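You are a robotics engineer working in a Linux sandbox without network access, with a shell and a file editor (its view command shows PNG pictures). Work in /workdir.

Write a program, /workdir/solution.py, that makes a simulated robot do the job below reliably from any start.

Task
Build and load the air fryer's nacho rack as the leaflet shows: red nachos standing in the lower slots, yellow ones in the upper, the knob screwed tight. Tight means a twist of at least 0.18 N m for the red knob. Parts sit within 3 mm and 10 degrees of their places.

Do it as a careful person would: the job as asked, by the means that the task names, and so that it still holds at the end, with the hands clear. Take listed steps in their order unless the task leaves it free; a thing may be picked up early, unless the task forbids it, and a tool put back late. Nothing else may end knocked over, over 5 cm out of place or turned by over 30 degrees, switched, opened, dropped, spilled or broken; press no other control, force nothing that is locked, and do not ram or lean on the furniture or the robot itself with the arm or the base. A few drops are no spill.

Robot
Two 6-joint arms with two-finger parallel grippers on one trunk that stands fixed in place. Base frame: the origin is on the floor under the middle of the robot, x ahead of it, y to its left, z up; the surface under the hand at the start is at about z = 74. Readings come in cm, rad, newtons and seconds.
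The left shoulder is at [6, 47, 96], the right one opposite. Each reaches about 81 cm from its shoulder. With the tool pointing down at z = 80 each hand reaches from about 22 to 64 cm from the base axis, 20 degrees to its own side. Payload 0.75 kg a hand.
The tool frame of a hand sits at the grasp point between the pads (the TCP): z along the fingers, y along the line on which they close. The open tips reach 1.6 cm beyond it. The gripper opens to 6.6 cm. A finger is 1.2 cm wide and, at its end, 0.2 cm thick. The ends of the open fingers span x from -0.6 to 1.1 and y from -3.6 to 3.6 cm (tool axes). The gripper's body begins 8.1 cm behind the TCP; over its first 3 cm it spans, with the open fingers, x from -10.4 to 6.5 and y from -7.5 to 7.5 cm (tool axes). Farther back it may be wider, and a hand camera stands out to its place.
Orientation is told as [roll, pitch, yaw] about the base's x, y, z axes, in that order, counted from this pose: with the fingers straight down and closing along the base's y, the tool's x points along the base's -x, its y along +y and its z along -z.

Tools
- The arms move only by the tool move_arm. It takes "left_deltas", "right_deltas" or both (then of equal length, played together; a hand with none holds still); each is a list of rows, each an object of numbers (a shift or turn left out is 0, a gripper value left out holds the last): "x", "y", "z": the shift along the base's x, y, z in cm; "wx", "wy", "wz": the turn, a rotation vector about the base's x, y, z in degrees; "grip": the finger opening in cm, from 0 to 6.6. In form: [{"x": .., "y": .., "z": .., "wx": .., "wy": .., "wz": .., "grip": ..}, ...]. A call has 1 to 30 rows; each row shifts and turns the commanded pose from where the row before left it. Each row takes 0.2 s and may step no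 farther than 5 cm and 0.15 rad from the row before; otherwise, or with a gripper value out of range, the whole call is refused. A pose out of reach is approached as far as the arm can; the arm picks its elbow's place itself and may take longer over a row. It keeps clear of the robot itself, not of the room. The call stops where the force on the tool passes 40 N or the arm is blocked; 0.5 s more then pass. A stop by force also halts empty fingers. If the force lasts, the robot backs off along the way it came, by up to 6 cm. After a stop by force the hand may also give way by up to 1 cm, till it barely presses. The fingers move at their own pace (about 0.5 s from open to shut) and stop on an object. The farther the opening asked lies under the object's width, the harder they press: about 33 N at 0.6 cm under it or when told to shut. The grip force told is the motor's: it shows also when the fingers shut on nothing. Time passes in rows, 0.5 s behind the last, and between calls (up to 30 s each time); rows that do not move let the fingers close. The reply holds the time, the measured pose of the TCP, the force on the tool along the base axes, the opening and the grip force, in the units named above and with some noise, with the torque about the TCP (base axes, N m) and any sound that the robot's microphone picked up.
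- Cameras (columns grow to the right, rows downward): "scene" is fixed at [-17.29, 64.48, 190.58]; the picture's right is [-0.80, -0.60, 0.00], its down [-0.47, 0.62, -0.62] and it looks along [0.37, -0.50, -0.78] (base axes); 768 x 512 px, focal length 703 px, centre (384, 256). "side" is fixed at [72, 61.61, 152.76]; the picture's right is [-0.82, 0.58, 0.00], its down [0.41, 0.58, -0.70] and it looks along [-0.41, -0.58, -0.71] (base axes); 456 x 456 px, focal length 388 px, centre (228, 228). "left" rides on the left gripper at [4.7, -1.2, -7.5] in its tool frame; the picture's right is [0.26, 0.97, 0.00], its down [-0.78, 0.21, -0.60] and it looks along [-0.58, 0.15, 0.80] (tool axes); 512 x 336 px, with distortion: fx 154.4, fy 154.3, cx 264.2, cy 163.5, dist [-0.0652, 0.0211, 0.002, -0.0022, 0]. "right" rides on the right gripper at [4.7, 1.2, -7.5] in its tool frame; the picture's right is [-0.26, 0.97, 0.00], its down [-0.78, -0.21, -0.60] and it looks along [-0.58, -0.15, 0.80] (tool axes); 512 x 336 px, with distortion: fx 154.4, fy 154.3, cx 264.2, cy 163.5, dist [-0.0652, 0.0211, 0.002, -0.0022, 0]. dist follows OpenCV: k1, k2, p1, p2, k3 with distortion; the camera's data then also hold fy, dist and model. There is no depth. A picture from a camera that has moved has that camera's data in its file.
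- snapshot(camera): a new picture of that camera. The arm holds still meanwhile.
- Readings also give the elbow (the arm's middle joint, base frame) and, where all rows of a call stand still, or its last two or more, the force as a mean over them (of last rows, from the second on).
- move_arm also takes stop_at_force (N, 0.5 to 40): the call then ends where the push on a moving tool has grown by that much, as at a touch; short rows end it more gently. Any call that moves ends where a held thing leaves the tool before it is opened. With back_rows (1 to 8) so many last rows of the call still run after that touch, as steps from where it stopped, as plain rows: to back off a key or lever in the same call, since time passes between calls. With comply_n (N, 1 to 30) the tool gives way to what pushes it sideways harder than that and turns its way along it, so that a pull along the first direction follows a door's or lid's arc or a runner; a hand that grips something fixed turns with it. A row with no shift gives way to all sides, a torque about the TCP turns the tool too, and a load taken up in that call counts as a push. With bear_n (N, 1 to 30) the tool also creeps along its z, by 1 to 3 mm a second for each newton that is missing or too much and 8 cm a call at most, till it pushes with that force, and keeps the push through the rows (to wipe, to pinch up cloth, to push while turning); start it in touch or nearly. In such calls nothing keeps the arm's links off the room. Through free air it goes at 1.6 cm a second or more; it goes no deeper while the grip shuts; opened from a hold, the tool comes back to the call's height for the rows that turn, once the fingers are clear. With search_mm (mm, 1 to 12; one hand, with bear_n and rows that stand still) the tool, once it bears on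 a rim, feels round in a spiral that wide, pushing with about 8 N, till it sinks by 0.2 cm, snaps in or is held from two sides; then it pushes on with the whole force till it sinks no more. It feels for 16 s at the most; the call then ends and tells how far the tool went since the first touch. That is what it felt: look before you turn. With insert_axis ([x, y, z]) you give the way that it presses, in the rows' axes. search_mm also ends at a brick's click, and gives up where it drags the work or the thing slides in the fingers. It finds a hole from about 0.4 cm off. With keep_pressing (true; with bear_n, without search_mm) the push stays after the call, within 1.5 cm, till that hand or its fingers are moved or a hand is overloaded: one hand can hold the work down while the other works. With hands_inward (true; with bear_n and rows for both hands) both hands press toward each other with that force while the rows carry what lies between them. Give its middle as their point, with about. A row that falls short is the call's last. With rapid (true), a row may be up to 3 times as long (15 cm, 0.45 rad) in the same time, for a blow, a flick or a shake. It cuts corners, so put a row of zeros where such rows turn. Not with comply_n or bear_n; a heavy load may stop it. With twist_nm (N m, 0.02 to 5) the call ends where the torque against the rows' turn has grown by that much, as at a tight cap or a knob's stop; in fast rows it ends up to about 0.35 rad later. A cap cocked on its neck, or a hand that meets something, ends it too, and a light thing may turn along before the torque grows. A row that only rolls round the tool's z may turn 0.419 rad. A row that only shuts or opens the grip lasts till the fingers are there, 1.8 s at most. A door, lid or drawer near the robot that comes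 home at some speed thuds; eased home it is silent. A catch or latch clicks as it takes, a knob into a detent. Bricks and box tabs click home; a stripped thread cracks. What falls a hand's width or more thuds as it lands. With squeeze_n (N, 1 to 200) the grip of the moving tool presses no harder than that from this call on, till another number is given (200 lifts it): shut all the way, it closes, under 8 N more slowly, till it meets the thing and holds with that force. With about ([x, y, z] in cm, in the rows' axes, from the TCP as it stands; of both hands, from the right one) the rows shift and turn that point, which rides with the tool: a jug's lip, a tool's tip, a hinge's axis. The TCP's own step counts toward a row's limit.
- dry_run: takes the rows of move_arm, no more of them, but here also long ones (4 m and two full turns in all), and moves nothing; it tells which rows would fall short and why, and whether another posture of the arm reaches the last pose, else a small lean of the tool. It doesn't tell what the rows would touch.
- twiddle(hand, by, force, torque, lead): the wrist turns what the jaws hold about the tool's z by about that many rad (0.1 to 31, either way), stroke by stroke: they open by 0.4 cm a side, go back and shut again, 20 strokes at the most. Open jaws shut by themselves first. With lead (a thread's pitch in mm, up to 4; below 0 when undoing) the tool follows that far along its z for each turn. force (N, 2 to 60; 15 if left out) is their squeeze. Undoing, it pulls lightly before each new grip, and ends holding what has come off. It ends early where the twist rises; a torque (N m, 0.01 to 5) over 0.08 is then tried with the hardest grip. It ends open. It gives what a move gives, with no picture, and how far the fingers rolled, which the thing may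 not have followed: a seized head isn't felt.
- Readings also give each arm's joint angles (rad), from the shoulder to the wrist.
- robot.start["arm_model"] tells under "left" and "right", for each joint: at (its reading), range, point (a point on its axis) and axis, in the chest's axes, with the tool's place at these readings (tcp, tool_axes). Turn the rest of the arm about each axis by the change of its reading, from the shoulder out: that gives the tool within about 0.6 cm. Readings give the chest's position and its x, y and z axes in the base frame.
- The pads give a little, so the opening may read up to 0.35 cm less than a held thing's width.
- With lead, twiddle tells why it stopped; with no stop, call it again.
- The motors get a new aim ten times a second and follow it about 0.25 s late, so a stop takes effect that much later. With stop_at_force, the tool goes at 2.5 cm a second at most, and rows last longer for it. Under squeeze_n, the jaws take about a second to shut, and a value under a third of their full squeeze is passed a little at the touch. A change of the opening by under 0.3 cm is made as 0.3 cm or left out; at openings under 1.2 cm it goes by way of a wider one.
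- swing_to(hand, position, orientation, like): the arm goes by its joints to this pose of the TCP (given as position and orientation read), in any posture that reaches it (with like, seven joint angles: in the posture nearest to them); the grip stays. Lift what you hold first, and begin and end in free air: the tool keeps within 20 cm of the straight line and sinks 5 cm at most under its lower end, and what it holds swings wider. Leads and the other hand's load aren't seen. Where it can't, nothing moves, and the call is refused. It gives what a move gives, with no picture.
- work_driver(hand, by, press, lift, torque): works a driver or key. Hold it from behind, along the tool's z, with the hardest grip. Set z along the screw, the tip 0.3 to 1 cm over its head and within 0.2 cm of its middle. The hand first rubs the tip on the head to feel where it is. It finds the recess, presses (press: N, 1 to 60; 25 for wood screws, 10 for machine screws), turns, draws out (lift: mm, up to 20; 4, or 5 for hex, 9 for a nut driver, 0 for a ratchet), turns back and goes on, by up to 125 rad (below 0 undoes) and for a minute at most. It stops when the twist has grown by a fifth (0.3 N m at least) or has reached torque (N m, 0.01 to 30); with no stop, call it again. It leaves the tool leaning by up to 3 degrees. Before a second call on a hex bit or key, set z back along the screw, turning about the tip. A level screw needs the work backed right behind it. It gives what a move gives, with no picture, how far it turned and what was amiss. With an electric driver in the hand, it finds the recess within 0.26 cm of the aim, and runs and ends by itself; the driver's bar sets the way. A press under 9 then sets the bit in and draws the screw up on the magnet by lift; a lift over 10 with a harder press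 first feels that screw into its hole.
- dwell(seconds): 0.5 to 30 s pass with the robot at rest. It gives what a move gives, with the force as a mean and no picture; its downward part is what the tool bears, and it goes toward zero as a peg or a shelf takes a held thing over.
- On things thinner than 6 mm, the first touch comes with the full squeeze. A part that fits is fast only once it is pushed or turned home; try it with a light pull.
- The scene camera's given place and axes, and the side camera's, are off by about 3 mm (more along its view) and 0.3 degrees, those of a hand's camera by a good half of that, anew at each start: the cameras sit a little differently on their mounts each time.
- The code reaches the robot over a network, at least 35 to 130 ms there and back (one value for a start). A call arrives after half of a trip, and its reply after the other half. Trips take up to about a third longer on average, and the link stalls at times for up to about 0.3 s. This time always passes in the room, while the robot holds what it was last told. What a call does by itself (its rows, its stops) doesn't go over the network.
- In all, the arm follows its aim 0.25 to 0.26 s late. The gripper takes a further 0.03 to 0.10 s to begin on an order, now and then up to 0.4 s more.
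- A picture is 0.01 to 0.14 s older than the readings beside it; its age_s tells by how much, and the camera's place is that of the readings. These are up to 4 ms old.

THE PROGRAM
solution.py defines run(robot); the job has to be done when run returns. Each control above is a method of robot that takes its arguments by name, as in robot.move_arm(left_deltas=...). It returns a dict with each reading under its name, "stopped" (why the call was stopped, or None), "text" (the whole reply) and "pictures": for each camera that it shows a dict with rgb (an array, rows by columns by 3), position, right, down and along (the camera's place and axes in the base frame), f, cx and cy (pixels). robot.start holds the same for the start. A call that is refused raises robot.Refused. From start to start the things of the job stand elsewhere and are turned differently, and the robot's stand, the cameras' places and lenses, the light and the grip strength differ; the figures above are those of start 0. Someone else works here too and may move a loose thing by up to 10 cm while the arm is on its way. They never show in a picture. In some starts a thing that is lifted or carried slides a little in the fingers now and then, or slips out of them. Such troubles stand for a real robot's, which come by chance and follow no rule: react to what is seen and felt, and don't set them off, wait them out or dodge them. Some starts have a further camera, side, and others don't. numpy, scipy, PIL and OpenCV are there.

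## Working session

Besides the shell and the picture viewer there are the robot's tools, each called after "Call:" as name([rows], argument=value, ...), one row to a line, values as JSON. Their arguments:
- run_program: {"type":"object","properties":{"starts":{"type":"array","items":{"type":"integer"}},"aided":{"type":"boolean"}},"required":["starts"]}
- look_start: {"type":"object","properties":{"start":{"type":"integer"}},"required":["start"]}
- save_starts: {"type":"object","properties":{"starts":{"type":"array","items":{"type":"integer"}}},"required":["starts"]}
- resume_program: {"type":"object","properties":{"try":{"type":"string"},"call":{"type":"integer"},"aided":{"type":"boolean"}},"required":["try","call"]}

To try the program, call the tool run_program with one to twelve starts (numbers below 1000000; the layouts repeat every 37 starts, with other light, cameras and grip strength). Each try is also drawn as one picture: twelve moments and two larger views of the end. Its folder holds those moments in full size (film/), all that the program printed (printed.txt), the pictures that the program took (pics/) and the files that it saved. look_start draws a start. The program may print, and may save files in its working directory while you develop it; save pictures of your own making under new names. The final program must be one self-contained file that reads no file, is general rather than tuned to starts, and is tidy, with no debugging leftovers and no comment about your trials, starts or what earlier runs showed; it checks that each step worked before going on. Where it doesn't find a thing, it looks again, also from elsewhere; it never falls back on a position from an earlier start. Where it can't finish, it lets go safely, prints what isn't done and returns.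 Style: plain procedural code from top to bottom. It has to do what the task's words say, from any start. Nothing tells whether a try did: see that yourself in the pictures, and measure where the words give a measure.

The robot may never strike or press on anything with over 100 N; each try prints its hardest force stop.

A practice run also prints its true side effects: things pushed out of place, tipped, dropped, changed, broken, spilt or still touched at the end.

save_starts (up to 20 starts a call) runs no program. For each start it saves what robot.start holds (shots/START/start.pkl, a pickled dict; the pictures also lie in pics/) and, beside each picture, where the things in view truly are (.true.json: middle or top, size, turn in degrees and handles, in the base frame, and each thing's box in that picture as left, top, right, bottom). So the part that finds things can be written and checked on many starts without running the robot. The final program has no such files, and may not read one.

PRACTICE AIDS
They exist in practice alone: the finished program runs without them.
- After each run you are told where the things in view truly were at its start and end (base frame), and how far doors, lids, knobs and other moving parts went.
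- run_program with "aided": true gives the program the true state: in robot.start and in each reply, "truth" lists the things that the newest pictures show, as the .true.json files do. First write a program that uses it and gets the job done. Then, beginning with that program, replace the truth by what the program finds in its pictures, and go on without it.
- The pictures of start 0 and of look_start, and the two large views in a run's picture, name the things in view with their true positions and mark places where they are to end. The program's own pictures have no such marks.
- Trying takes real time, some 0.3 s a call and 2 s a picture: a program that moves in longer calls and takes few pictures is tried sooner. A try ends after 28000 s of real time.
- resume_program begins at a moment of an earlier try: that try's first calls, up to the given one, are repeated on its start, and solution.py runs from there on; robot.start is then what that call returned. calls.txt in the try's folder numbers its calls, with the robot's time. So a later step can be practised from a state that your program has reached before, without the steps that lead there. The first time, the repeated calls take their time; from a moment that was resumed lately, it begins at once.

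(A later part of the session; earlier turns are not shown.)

```bash
cd /workdir && cat src/g_nacho.py src/h_run.py src/dev.py
```

```text
# ---------------------------------------------------------------- the nachos

NACHO_PINCH, NACHO_WIDTH, NACHO_OPENING, NACHO_PLAY = 2.9, 0.3, 1.8, 0.19


def slot_pose(holder, k):
    pose = holder.pose @ holder.slots[k]
    return placed(*pose[:3, 3], yaw_of(pose))


def slot_grip(arm, pose, lean, rise, pinch=NACHO_PINCH):
    """The better of the two ways to hold a nacho that stands at the pose: its cost and the tool's pose."""
    best = np.inf, None
    for flip in (0, np.pi):
        grasp = pinch_at(apply(pose, (0, 0, pinch)), yaw_of(pose) + flip, lean)
        if comfortable(arm, grasp, 57.6) and comfortable(arm, shift(z=rise) @ grasp):
            cost = awkwardness(arm, grasp, NACHO_OPENING, [job.pan, arm.stand])
            if cost < best[0]:
                best = cost, grasp
    return best


def plan_nacho(arm, sources, targets):
    """The cheapest move from one of some slots to one of others, each given as holder and number, or None."""
    best = 60.0, None
    for lean in np.arange(0, 35, 2) * DEG:
        if lean / DEG > best[0] or not sources or not targets:
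            break
        ends = [min(((*slot_grip(arm, slot_pose(*slot), lean, 2.8), slot) for slot in slots), key=lambda end: end[0])
                for slots in (sources, targets)]
        cost = ends[0][0] + ends[1][0] + lean / DEG
        if cost < best[0]:
            best = cost, SimpleNamespace(arm=arm, lean=lean, source=ends[0][2], target=ends[1][2], cost=cost,
                                         grasp=ends[0][1], end=ends[1][1])
    return best[1]


def see_nacho(views, colour, pose, others=(), spread=(0.4, 0.08, 0.03, 0.04, 0.02, 0.02)):
    """The pose of a nacho that stands near the given one, or None. Edges in front of the others are not used."""
    def paint(view):
        image = PAINTS[colour](view)
        for other in others:
            image[cover(view, apply(other, NACHO))] = np.nan
        return image

    seen, share, count = fit(views, paint, [NACHO], pose, spread, (5, 3, 2, 1.5))
    if VERBOSE: print('  nacho', six(inv(pose) @ seen), round(share, 2), count) #DEV
    return seen if share > 0.3 and count > 8 else None


def take_nacho(arm, holder, k, grasp):
    """Take the nacho out of a slot. Returns its pose in the hand, or None."""
    before = slot_pose(holder, k)
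    open_to(arm, NACHO_OPENING)
    travel(arm, shift(z=3.2) @ grasp if reaches(arm, shift(z=3.2) @ grasp) else grasp @ shift(z=-3.2), rest=1)
    view = look(arm)
    if not see_again(holder, view):
        locate(arm, holder)
        return None
    pose = slot_pose(holder, k)
    seen = see_nacho([view], holder.load[k], pose)
    if seen is not None:
        pose = pose @ shift(*(inv(pose) @ seen)[:2, 3])
    if not close_in(arm, pose @ inv(before) @ grasp, NACHO_WIDTH):
        return None
    held = inv(where(arm)) @ pose
    held = shift(y=-apply(held, (0, 0, NACHO_PINCH))[1]) @ held
    glide(arm, shift(z=2.5) @ where(arm), speed=8.0)
    return held


def set_nacho(arm, holder, k, end, held, colour):
    """Stand the held nacho in a slot and let go. Returns whether it went in."""
    for _ in range(3):
        flip = turn(z=np.pi * round((yaw_of(end @ held) - yaw_of(slot_pose(holder, k))) / np.pi))
        travel(arm, shift(z=2.8) @ slot_pose(holder, k) @ flip @ inv(held), rest=1)
        view = look(arm)
        see_nacho([view], colour, view.tool @ held, (), (0.3, 0.02, 0.3, 0.01, 0.15, 0.01)) #DEV
        if not see_again(holder, view):
            locate(arm, holder)
            continue
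        seated = slot_pose(holder, k) @ flip @ inv(held)
        lower(arm, shift(z=1.55) @ seated, 0.5)
        left = lower(arm, seated, 0.55)
        if VERBOSE: print('  set', err(arm, seated)) #DEV
        if left < 0.6:
            let_go(arm, NACHO_WIDTH)
            return True
        print('NOT IN', DEV.n, left) #DEV
        glide(arm, shift(z=2.8) @ seated, speed=6.0)
    return False


def move_nacho(move):
    arm, (source, i), (target, j) = move.arm, move.source, move.target
    colour = source.load[i]
    print('nacho', DEV.n, arm.side, colour, source.name, i, '->', j, 'lean', round(move.lean / DEG), 'cost', round(move.cost, 1)) #DEV
    try:
        held = take_nacho(arm, source, i, move.grasp)
        if held is None:
            return
        source.load[i] = None
        if set_nacho(arm, target, j, move.end, held, colour):
            target.load[j] = colour
            view = look(arm); see_again(target, view); see_nacho([view], colour, slot_pose(target, j)) #DEV
        else:
            need(set_nacho(arm, source, i, move.grasp, held, colour), "a nacho went into no slot")
            source.load[i] = colour
    except Dropped:
        source.load[i] = None
        look(arm); mark('drop%d' % DEV.n) #DEV


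def inspect_tier(arm):
    """See which nachos stand in the topmost rack. Returns how far each is off its place along its slot."""
    tier, views = job.tier, []
    open_to(arm, WIDE)
    locate(arm, tier)
    for aside in (-65, 0, 65):
        middle = apply(tier.pose, (0, 0, 2.2))
        travel(arm, vantage(arm, middle, 19, bearing(arm.shoulder, middle) + aside * DEG, 30 * DEG), rest=1)
        view = look(arm)
        if see_again(tier, view):
            view.pose = inv(tier.pose) @ view.pose
            views.append(view)
    if not views:
        return [np.inf] * 8
    tier.load = [nacho_colour(views, slot) for slot in tier.slots]
    offsets = []
    for slot, colour in zip(tier.slots, tier.load):
        others = [other for other, there in zip(tier.slots, tier.load) if there and other is not slot]
        seen = see_nacho(views, colour, slot, others) if colour else slot
        offsets.append(np.inf if seen is None else apart(seen[:3, 3], slot[:3, 3]))
        print('  slot', colour, None if seen is None else six(inv(slot) @ seen)) #DEV
    print('inspect', DEV.n, len(views), np.array(offsets), true_radii()) #DEV
    return offsets


def read_stand(arm):
    """See which nachos are in the arm's stand."""
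    stand, views = arm.stand, []
    open_to(arm, WIDE)
    locate(arm, stand)
    for along in (-6, 5):
        travel(arm, vantage(arm, apply(stand.pose, (along, 0, 2)), 17, yaw_of(stand.pose) - side_of(arm) * 75 * DEG), rest=1)
        views.append(look(arm))
        see_again(stand, views[-1])
    stand.load = [nacho_colour(views, slot_pose(stand, k)) for k in range(8)]
    print('stand', arm.side, six(stand.pose), stand.load) #DEV


def slide_stand(arm, distance):
    """Slide the arm's stand along its length, by the nacho in its nearest slot or by that slot's walls."""
    stand = arm.stand
    pinch, width = (NACHO_PINCH - 0.6, NACHO_WIDTH) if stand.load[0] else (0.85, 0.8)
    before = slot_pose(stand, 0)
    grasp = min((slot_grip(arm, before, lean * DEG, 2.5, pinch) for lean in (0, 10, 20)), key=lambda grip: grip[0])[1]
    need(grasp is not None, "the nacho stand is out of reach")
    open_to(arm, width + 1.5)
    travel(arm, shift(z=3.5) @ grasp, rest=1)
    if see_again(stand, look(arm)) and close_in(arm, slot_pose(stand, 0) @ inv(before) @ grasp, width):
        start = where(arm)
        glide(arm, shift(*distance * stand.pose[:3, 0]) @ start, speed=4.0, rest=1)
        stand.pose = shift(*where(arm)[:2, 3] - start[:2, 3]) @ stand.pose
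        let_go(arm, width)
    locate(arm, stand)


def draw_stand(arm):
    """Draw the stand nearer, if the arm does not reach all of its nachos."""
    read_stand(arm)
    arm.stand.home = arm.stand.pose
    for _ in range(3):
        ahead, aside = apply(inv(arm.stand.pose), arm.shoulder)[:2] - arm.stand.slots[7][:2, 3]
        excess = -ahead - np.sqrt(57.0 ** 2 - max(abs(aside) - 3, 8) ** 2)
        print('excess', excess) #DEV
        if excess < 0:
            return
        slide_stand(arm, -excess - 0.6)


def return_stand(arm):
    """Push the stand back to where it was."""
    for _ in range(3):
        distance = (inv(arm.stand.pose) @ arm.stand.home)[0, 3]
        print('stand off by', distance) #DEV
        if distance < 1.5:
            return
        slide_stand(arm, distance)


def next_move(main, colour):
    """The next move that brings a nacho of that colour into an empty slot of the topmost rack, or None.

    The other arm goes first, since it reaches only the slots on its side. Where those are too few, the main
    arm moves nachos on from them.
    """
    other, tier = next(arm for arm in job.arms if arm is not main), job.tier
    empty = [(tier, k) for k in range(8) if tier.load[k] is None]
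    stock = {arm.side: [(arm.stand, k) for k in range(8) if arm.stand.load[k] == colour] for arm in job.arms}
    if not stock[other.side]:
        return plan_nacho(main, stock[main.side], empty)
    near = [(tier, k) for k in range(8) if tier.load[k] and plan_nacho(other, stock[other.side], [(tier, k)])]
    return plan_nacho(other, stock[other.side], empty) or plan_nacho(main, near, empty)


def fill_tier(main, colour):
    """Stand a nacho of that colour in each slot of the topmost rack, and set anew those that are off their places."""
    tier = job.tier
    for _ in range(5):
        for _ in range(30):
            move = next_move(main, colour)
            if move is None:
                break
            move_nacho(move)
        offsets = inspect_tier(main)
        if max(offsets) < NACHO_PLAY and tier.load == [colour] * 8:
            return
        if max(offsets) < NACHO_PLAY and not next_move(main, colour): return print('! MISSING', tier.load) #DEV
        for k in range(8):
            move = plan_nacho(main, [(tier, k)], [(tier, k)]) if offsets[k] >= NACHO_PLAY and tier.load[k] else None
            if move is not None:
                move_nacho(move)
    return print('! NOT IN PLACE', colour) #DEV
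    raise Unfinished("the %s nachos are not all in place" % colour)


# ---------------------------------------------------------------- the job

def withdraw():
    """Let go of whatever is still held, and take both hands away."""
    for arm in job.arms:
        if arm.holding:
            lower(arm, shift(z=job.table + 2 - where(arm)[2, 3]) @ where(arm), 1.0)
            let_go(arm, arm.opening)
        park(arm)


def run(robot):
    to_do = ["pan", "lower rack", "riser", "red nachos", "upper rack", "knob", "yellow nachos", "stands back in place"]

    def done():
        print("done:", to_do.pop(0))
        mark(str(8 - len(to_do))) #DEV

    begin(robot)
    try:
        survey()
        main = nearer_arm(job.knob.pose)
        other = next(arm for arm in job.arms if arm is not main)
        job.main = main; mark('survey') #DEV
        bring_pan(main)
        done()
        put_on_post(main, main.rack)
        bring_pan(main)
        done()
        put_on_post(nearer_arm(job.riser.pose), job.riser)
        done()
        for arm in job.arms:
            draw_stand(arm)
        fill_tier(main, "red")
        done()
        if apart(other.shoulder, job.pan.pose[:3, 3]) > 64:
            bring_pan(other, 61.0)
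        put_on_post(other, other.rack)
        bring_pan(main)
        done()
        screw_knob(main)
        done()
        fill_tier(main, "yellow")
        done()
        for arm in job.arms:
            return_stand(arm)
        done()
    except (Unfinished, robot.Refused) as trouble:
        print("UNFINISHED", trouble, DEV.n) #DEV
        print("Not done: %s; %s." % (", ".join(to_do), trouble))
    withdraw()
# ---- development wrapper (never part of the final program)
import pickle, base64, zlib, time
np.set_printoptions(precision=2, suppress=True, linewidth=160)
VERBOSE = False
DEV = SimpleNamespace(drives=[], n=0, log=[], moves=[], marks={}, last=None, truth=None)
class Spy:
    def __init__(s, robot): s._r = robot; s.Refused = robot.Refused; s.start = robot.start
    def __getattr__(s, name):
        f = getattr(s._r, name)
        def call(**kw):
            out = f(**kw); DEV.n += 1
            if name == 'snapshot':
                DEV.truth = out.get('truth')
                import sys
                fr = sys._getframe(1); tag = []
                while fr and len(tag) < 4: tag.append(fr.f_code.co_name); fr = fr.f_back
                arm = [a for a in job.arms if a.side == kw['camera']]
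                DEV.log.append(dict(n=DEV.n, cam=kw['camera'], pic=dict(out['pictures'][kw['camera']]), truth=out.get('truth'), tag='<'.join(tag[1:]),
                                    job=freeze(('robot', 'floor'))))
            else:
                DEV.last = out
                DEV.moves.append((DEV.n, name, kw, {k: v for k, v in out.items() if k not in ('pictures', 'truth')}))
            return out
        return call
def freeze(skip):
    keep = [getattr(a, 'views', None) for a in job.arms]
    for a in job.arms: a.views = None
    out = pickle.dumps({k: v for k, v in vars(job).items() if k not in skip})
    for a, v in zip(job.arms, keep): a.views = v
    return out
def mark(name):
    f = job.floor; small = SimpleNamespace(points=f.points[0, 0], edge=(f.edge * 4).clip(0, 100).astype(np.int8), room=(f.room * 4).clip(-100, 100).astype(np.int8), n=len(f.points))
    DEV.marks[name] = (DEV.n, base64.b64encode(zlib.compress(pickle.dumps((freeze(('robot', 'floor')), small)))).decode())
    print('MARK', name, DEV.n, 't', DEV.last and DEV.last['clock'])
def restore(robot, n, blob):
    state, f = pickle.loads(zlib.decompress(base64.b64decode(blob))); vars(job).update(pickle.loads(state)); job.robot = robot; DEV.n = n
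    half = (f.n - 1) / 2 * CELL; job.floor = SimpleNamespace(points=grid(f.points + half, half, CELL, job.table), edge=f.edge / 4, room=f.room / 4)
def dump():
    open("out.txt", "w").write("\n".join(OUT) + "\n")
    pickle.dump(DEV.log, open('log.pkl', 'wb')); pickle.dump(DEV.moves, open('mov.pkl', 'wb')); pickle.dump(DEV.marks, open('marks.pkl', 'wb'))
    pickle.dump(DEV.drives, open('drives.pkl', 'wb'))
    if hasattr(DEV, 'extra'): pickle.dump(DEV.extra, open('extra.pkl', 'wb'))
def err(arm, pose):
    e = gap(pose, where(arm)); return np.r_[e[:3] * 10, e[3:] / DEG].round(1)
def six(p): return np.r_[p[:3, 3], turn_of(turn(z=-yaw_of(p)) @ p)[:2] / DEG, yaw_of(p) / DEG]
import builtins
OUT = []
def print(*a):
    line = " ".join(str(x) for x in a); OUT.append(line)
    if line.startswith(("UNFIN", "DROP", "STOP", "!")): builtins.print(line[:160])
def run(robot):
    try: experiment(Spy(robot))
    except Unfinished as e: print("UNFINISHED", e)
    finally: dump()
def truth(name):
    T = DEV.truth['things'] if isinstance(DEV.truth, dict) else DEV.truth
    return [t for t in T or [] if name in t['name']]
def brief(reply): return ' | '.join(l for l in reply['text'].split('\n') if not l.startswith(('left', 'right', 'chest', 'clock', 'stops so')))
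def true_radii():
    R = truth('rack'); N = truth('nacho')
    if not R: return ''
    top = max(R, key=lambda t: t['centre'][2]) if job.tier.foot > 5 else min(R, key=lambda t: apart(t['centre'], job.tier.pose[:3, 3]))
    out = [None] * 8
    for t in N:
        if apart(t['centre'], top['centre']) < 9 and 0 < t['centre'][2] - top['centre'][2] < 3:
            out[int(round((bearing(top['centre'], t['centre']) - yaw_of(job.tier.pose)) / (45 * DEG))) % 8] = round(float(apart(t['centre'], top['centre'])) - 5.3, 2)
    return out
```

```bash
cd /workdir && cat src/d_find.py src/c_cal.py
```

```text
# ---------------------------------------------------------------- the things of the job

def tube(radius, low, high, count=40):
    return np.r_[ring(radius, low, count), ring(radius, high, count)]


def box(length, width, low, high):
    return np.array([(a * length / 2, b * width / 2, z) for a in (-1, 1) for b in (-1, 1) for z in (low, high)])


def dark_paint(view):
    return view.rgb[..., 2]


def steel_paint(view):
    return -view.rgb[..., 0]


def wood_paint(view):
    return view.rgb[..., 2] - view.rgb[..., 0]


def red_paint(view):
    return 2 * view.rgb[..., 1] - view.rgb[..., 0] - view.rgb[..., 2]


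def yellow_paint(view):
    return -red_paint(view)


PAINTS = {"red": red_paint, "yellow": yellow_paint, "dark": dark_paint, "wood": wood_paint, "grey": rack_paint}
BOSS, SHOULDER, TIP = 1.1, 8.55, 10.1
POST_TIP = tube(0.3, SHOULDER, TIP, 16)
NACHO = np.array([(x + 0.35 * np.cos(a), y, z + 0.35 * np.sin(a)) for x, z in ((-2.23, 0.35), (2.23, 0.35), (0, 4.15))
                  for a in np.arange(12) * np.pi / 6 for y in (-0.15, 0.15)])
NACHO_BACK = np.array([(side * 2.0 * t, 0, 4.25 - 3.6 * t) for side in (-1, 1) for t in np.linspace(0, 0.6, 6)])

# Each thing's origin is under its middle. z: the height at which its colour is sought; pinch and width: where
# and how thick it is gripped; lean and reach: how far the tool may lean and the arm stretch with it.
THINGS = {
    "pan": dict(colour=DARK, radius=8.9, height=1.6, z=1.0, pinch=8.0, width=0.95, lean=56, reach=56.3, paint="dark",
                bodies=[np.r_[ring(8.76, 0, 60), ring(8.9, 1.53, 60)]], spin=1e-4),
    "rack": dict(colour=GREY, radius=8.45, height=2.1, z=0.5, pinch=1.62, width=2.4, lean=34, reach=57.5, paint="grey",
                 bodies=HOLES, spin=0.3, slots=[turn(z=45 * k * DEG) @ shift(5.3, 0, PLATE) for k in range(8)]),
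    "riser": dict(colour=DARK, radius=1.35, height=3.57, z=2.2, pinch=2.5, width=2.66, lean=50, reach=REACH,
                  paint="dark", bodies=[tube(1.33, 0, 3.57, 24)], spin=1e-4),
    "knob": dict(colour=RED, radius=1.35, height=3.06, z=2.5, pinch=2.2, width=2.65, lean=48, reach=REACH, paint="red",
                 bodies=[apply(turn(z=22.5 * DEG), tube(1.4, 1.75, 3.06, 8))], spin=0.3),
    "stand": dict(radius=8.0, z=1.2, paint="wood", bodies=[box(25.0, 7.17, 0, 1.17)], spin=0.1,
                  slots=[placed((k - 3.5) * 3.1, 0, 1.2, np.pi / 2) for k in range(8)]),
}


def new_thing(name):
    return SimpleNamespace(name=name, pose=None, foot=0.0, load=[None] * 8, **THINGS[name])


def refit(thing, view, pose, spread=None):
    """A thing's pose near the given one, and how well the picture bears it out, from 0 to 1."""
    if spread is None:
        spread = (1, 1, 0.15, 0.02, 0.02, thing.spin) if thing.foot else (1, 1, 0.05, 0.002, 0.002, thing.spin)
    widths = {"rack": (4, 3, 2, 1.5), "stand": (10, 6, 3, 2, 1.5)}.get(thing.name, (6, 3, 2, 1.5))
    pose, share, count = fit([view], PAINTS[thing.paint], thing.bodies, pose, spread, widths)
    if VERBOSE: print('  refit', thing.name, six(pose), round(share, 2), count) #DEV
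    return pose, share * min(1, count / (8 * thing.radius))


def guess_stand(views, near, within):
    """The rough pose of a nacho stand, its long axis pointing away from the robot, in a list."""
    points, kinds = top_view(views, near, within + 15, job.table + 1.5)
    reds = cv2.blur((kinds == RED).astype(np.float32), (25, 25)) > 0.004
    cells, best = grid((0, 0), 15, CELL, 0), (0.45, [])
    for yaw in np.arange(-88, 90, 4) * DEG:
        local = abs(apply(turn(z=-yaw), cells))
        score = stand_out(kinds, [WOOD, RED], np.maximum(local[..., 0] - 12.5, local[..., 1] - 3.7))
        score *= (apart(points.T, near).T <= within) * (0.7 + 0.3 * reds)
        if score.max() > best[0]:
            best = score.max(), [placed(*points[np.unravel_index(score.argmax(), score.shape)][:2], job.table, yaw)]
    return best[1]


def guesses(thing, view, near, within):
    """Rough poses that a thing may have, within some distance of a place."""
    found, foot = [], job.table + thing.foot
    for middle in find_discs([view], thing.colour, thing.radius, foot + thing.z, near, within):
        if not between_stands(middle) or (thing.name == "riser" and apart(middle, job.pan.pose[:3, 3]) < 8):
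            continue
        guess = shift(middle[0], middle[1], foot)
        if thing.name == "rack":
            guess = match_holes(view, guess, 1.2)
        if thing.name in ("rack", "knob"):
            found += [guess, guess @ turn(z=22.5 * DEG)]
        else:
            found += [shift(*k * heading(bearing(view.pose[:3, 3], middle))) @ guess for k in (0, -0.9, 0.9)]
    return found


def seek(thing, views, near, within):
    """The pose of a thing that stands within some distance of a place, or None."""
    rough = guess_stand(views, near, within) if thing.name == "stand" else None
    best = 0.25 if rough else 0.55, None
    for view in views:
        for guess in guesses(thing, view, near, within) if rough is None else rough:
            pose, merit = refit(thing, view, guess)
            merit -= 0.004 * apart(pose[:3, 3], view.pose[:3, 3])
            if merit > best[0]:
                best = merit, pose
    return best[1]


def note(thing, pose):
    """Keep a thing's pose. A rack on the post keeps the order of its slots, and tells where the pan is."""
    if thing is job.pan:
        pose = placed(*pose[:3, 3], yaw_of(thing.pose))
    if thing is job.tier:
        pose = pose @ turn(z=45 * DEG * round((yaw_of(thing.pose) - yaw_of(pose)) / (45 * DEG)))
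        note(job.pan, shift(z=-thing.foot) @ pose)
    thing.pose = pose


def see_again(thing, view):
    """Refine a thing's pose from a picture. Returns whether it is still about where it was."""
    pose, merit = refit(thing, view, thing.pose)
    if merit < 0.45 and thing.name == "rack":
        pose, merit = refit(thing, view, match_holes(view, thing.pose, 0.9, 9))
    if merit >= 0.45:
        note(thing, pose)
    return merit >= 0.45


def see_post(view):
    """Refine the pan's place from the bright tip of its post."""
    pose, share, count = fit([view], steel_paint, [POST_TIP], job.pan.pose, (0.3, 0.3, 0.02, 1e-4, 1e-4, 1e-4),
                             (5, 3, 2, 1.5))
    if VERBOSE: print('  post', six(pose), share, count) #DEV
    if share > 0.45 and count > 8 and apart(pose[:3, 3], job.pan.pose[:3, 3]) < 0.3:
        note(job.pan, pose)


def square_up(view, rack):
    """Turn a rack's pose by an eighth if need be, so that its axes lie as the square hole in its hub."""
    hole = box(0.95, 0.95, 2.09, 2.1)
    fits = [fit([view], rack_paint, [hole], rack.pose @ turn(z=yaw), (0.05, 0.05, 0.02, 1e-4, 1e-4, 1e-4), (2, 1.5))[1]
            for yaw in (0, 45 * DEG)]
    if VERBOSE: print('  square', fits) #DEV
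    if fits[1] > fits[0]:
        rack.pose = rack.pose @ turn(z=45 * DEG)


def between_stands(point):
    return all(arm.stand.pose is None or side_of(arm) * apply(inv(arm.stand.pose), point)[1] < -3.5 for arm in job.arms)


def nacho_colour(views, pose):
    """'red' or 'yellow' for a nacho that stands at the pose, else None."""
    values = np.array([sample(view, red_paint(view), apply(pose, NACHO_BACK)[None]) for view in views])
    value = np.nanmedian(values) if np.isfinite(values).sum() > 3 else 0.0
    if VERBOSE: print('  chroma', round(value)) #DEV
    return "red" if value < -22 else "yellow" if value > 14 else None


def floor_plan(views, near):
    """For each cell of the table: how far it is from the table's edge, and from things that are no parts of the job."""
    points, kinds = top_view(views, near, 70, job.table)
    blue = cv2.morphologyEx((kinds == BLUE).astype(np.uint8), cv2.MORPH_OPEN, np.ones((3, 3)))
    _, parts, stats, _ = cv2.connectedComponentsWithStats(blue)
    large = np.isin(parts, 1 + np.flatnonzero(stats[1:, cv2.CC_STAT_AREA] > 0.1 * stats[1:, cv2.CC_STAT_AREA].max()))
    table = np.zeros_like(blue)
    cv2.fillConvexPoly(table, cv2.convexHull(cv2.findNonZero(large.astype(np.uint8))), 1)
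    taken = (table > 0) & (blue == 0)
    for x, y, radius, top in obstacles():
        taken &= apart(points.T, (x, y)).T > radius + 2.5
    taken = cv2.morphologyEx(taken.astype(np.uint8), cv2.MORPH_OPEN, np.ones((7, 7)))
    edge, room, depth = (CELL * cv2.distanceTransform(m, cv2.DIST_L2, cv2.DIST_MASK_PRECISE)
                         for m in (table, 1 - taken, taken))
    return SimpleNamespace(points=points, edge=edge, room=room - depth)


def obstacles(without=()):
    """The things of the job as upright cylinders: x, y, radius and the height of the top."""
    found = []
    for thing in job.loose + [arm.stand for arm in job.arms]:
        if any(thing is other for other in without):
            continue
        if thing.name == "stand":
            found += [(*(thing.pose @ slot)[:2, 3], 3.8, job.table + 5.7) for slot in thing.slots]
        else:
            found.append((*thing.pose[:2, 3], thing.radius, job.table + thing.height))
    return found


# ---------------------------------------------------------------- looking round

def side_of(arm):
    return np.sign(arm.shoulder[1])


def park(arm):
    """Raise the hand and take it back to its own side."""
    home = tool_at(arm.shoulder + 30 * heading(-10 * DEG * side_of(arm)) + (0, 0, job.table + 24 - arm.shoulder[2]), 0)
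    if apart(where(arm)[:3, 3], home[:3, 3]) > 3:
        travel(arm, home)


def travel(arm, pose, clear=None, **options):
    """Go up, across at a safe height over the table, and down to the pose. The other arm makes way first."""
    if job.busy is not arm:
        other, job.busy = job.busy, None
        if other is not None:
            park(other)
        job.busy = arm
    if clear is None:
        clear = job.top + (6.5 if arm.holding else 4.0)
    stops = []
    for end in (where(arm), pose):
        high = shift(z=max(job.table + clear - end[2, 3], 0)) @ end
        while not reaches(arm, high) and high[2, 3] > end[2, 3] + 0.1:
            high = shift(*-0.3 * heading(bearing(arm.shoulder, high[:3, 3]))) @ high
        stops.append(high)
    return glide(arm, *stops, pose, **options)


def look_over(arm, middle, aside=0.0):
    """Pictures from high up that together show the table round a point."""
    views = []
    for ahead in (-15, 2, 19):
        travel(arm, vantage(arm, np.r_[middle[0] + ahead, middle[1] + aside, job.table], 36, 0.0))
        views.append(look(arm))
    return views


def locate(arm, thing):
    """Look for a thing where it was last seen, then farther round. Returns the pictures."""
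    thing = job.tier if thing is job.pan and job.tier else thing
    last = thing.pose[:3, 3]
    for distance, within in ((22, 12), (32, 16), (None, 45)):
        if distance is None:
            views = look_over(arm, last, 8 * side_of(arm))
        else:
            travel(arm, vantage(arm, last + (0, 0, thing.z), distance), rest=1)
            views = [look(arm)]
            if thing.radius > 2 and see_again(thing, views[0]):
                return views
        pose = seek(thing, views, last, within)
        if pose is not None:
            note(thing, pose)
            return views
    raise Unfinished("the %s was not found" % thing.name)


def agree_on_pan(middle):
    """Turn each arm's frame about its shoulder till both arms see the pan in the same place."""
    seen = [seek(job.pan, arm.views, middle, 40) for arm in job.arms]
    if any(pose is None for pose in seen):
        return
    levers = [np.cross((0, 0, 1), pose[:3, 3] - arm.shoulder)[:2] for arm, pose in zip(job.arms, seen)]
    angles = np.linalg.solve(np.c_[levers[0], -levers[1]], seen[1][:2, 3] - seen[0][:2, 3])
    print('agree', angles * 1000) #DEV
    if abs(angles).max() < 0.04:
        for arm, angle in zip(job.arms, angles):
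            swing = shift(*arm.shoulder) @ turn(z=angle) @ shift(*-arm.shoulder)
            arm.offsets[0] += angle
            for thing in arm.views + [arm.rack]:
                thing.pose = swing @ thing.pose


def survey():
    """Calibrate both arms on their racks, find all the things and map the table."""
    for arm in job.arms:
        home = arm.shoulder + 45 * heading(-33 * DEG * side_of(arm))
        seen = [make_view(arm, job.robot.start["pictures"][arm.side])]
        for aside in (0, -10, 10, None):
            places = find_discs(seen, GREY, 8.4, job.table + 0.5, home, 24)
            arm.rack.pose = calibrate(arm, shift(*places[0])) if places else None
            if arm.rack.pose is not None or aside is None:
                break
            seen = look_over(arm, home, aside)
        need(arm.rack.pose is not None, "the %s rack was not found" % arm.side)
        arm.views = look_over(arm, arm.rack.pose[:3, 3])
    middle = (job.arms[0].rack.pose[:3, 3] + job.arms[1].rack.pose[:3, 3]) / 2
    agree_on_pan(middle)
    for aside in (-12, 12, None):
        views = job.arms[0].views + job.arms[1].views
        for arm in job.arms:
            if arm.stand.pose is None:
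                arm.stand.pose = seek(arm.stand, arm.views, arm.rack.pose[:3, 3] + (5, 18 * side_of(arm), 0), 22)
        for part in job.loose:
            if part.pose is None and (part is job.pan or job.pan.pose is not None):
                part.pose = seek(part, views, middle, 45)
        missing = [thing.name for thing in job.loose + [arm.stand for arm in job.arms] if thing.pose is None]
        if not missing or aside is None:
            break
        for arm in job.arms:
            arm.views = look_over(arm, arm.rack.pose[:3, 3] + (4, 0, 0), aside * side_of(arm))
    need(not missing, "not found: " + ", ".join(missing))
    job.floor = floor_plan(views, middle)
    for arm in job.arms: arm.views = None #DEV


def begin(robot):
    job.robot, job.table, job.busy, job.tier, job.top = robot, 74.0, None, None, TIP
    job.arms = [new_arm(side, robot.start) for side in ("left", "right")]
    job.pan, job.riser, job.knob = job.loose = [new_thing(name) for name in ("pan", "riser", "knob")]
    for arm in job.arms:
        arm.rack, arm.stand = new_thing("rack"), new_thing("stand")
        job.loose.append(arm.rack)
    take(robot.start)


def vantage(arm, target, distance, yaw=None, lean=0.0):
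    """A pose within reach from which the camera sees the target, clear of the fingers."""
    facing = bearing(arm.shoulder, target)
    yaw = facing if yaw is None else yaw
    back = shift(0.22 * distance - 4.7, 0, 7.5 - distance)
    while abs(wrap(yaw - facing)) < 40 * DEG and lean < 45 * DEG and not reaches(arm, tool_at(target, yaw, lean) @ back):
        lean += 2 * DEG
    pose = tool_at(target, yaw, lean) @ back
    while not reaches(arm, pose):
        pose = shift(*-0.5 * heading(facing)) @ pose
    return pose


CALIBRATION_VIEWS = ((0, 0, 24), (45, 0, 20), (85, 28, 19), (95, 0, 16), (15, 0, 15), (-40, 0, 18), (-85, 28, 19),
                     (-95, 0, 21), (-10, 0, 19))


def calibrate(arm, rack):
    """Look at a rack from many sides, to learn where the hand truly is. Returns the rack's pose."""
    sights = []
    for k in range(3 * len(CALIBRATION_VIEWS)):
        yaw, lean, distance = CALIBRATION_VIEWS[k % len(CALIBRATION_VIEWS)]
        middle = rack[:3, 3]
        travel(arm, vantage(arm, middle, distance, bearing(arm.shoulder, middle) + yaw * DEG, lean * DEG), 6.0, rest=1)
        view = look(arm)
        seen = see_rack_freely(view, middle)
        if seen is None:
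            continue
        sights.append((view.q, inv(view.pose) @ seen))
        rack, worst = solve_calibration(arm, sights)
        if worst > 2.5: print('cal', k, six(seen), worst) #DEV
        while worst > 6 and len(sights) > 1:
            sights.pop(0)
            rack, worst = solve_calibration(arm, sights)
        if len(sights) == len(CALIBRATION_VIEWS):
            return rack
    return None
```

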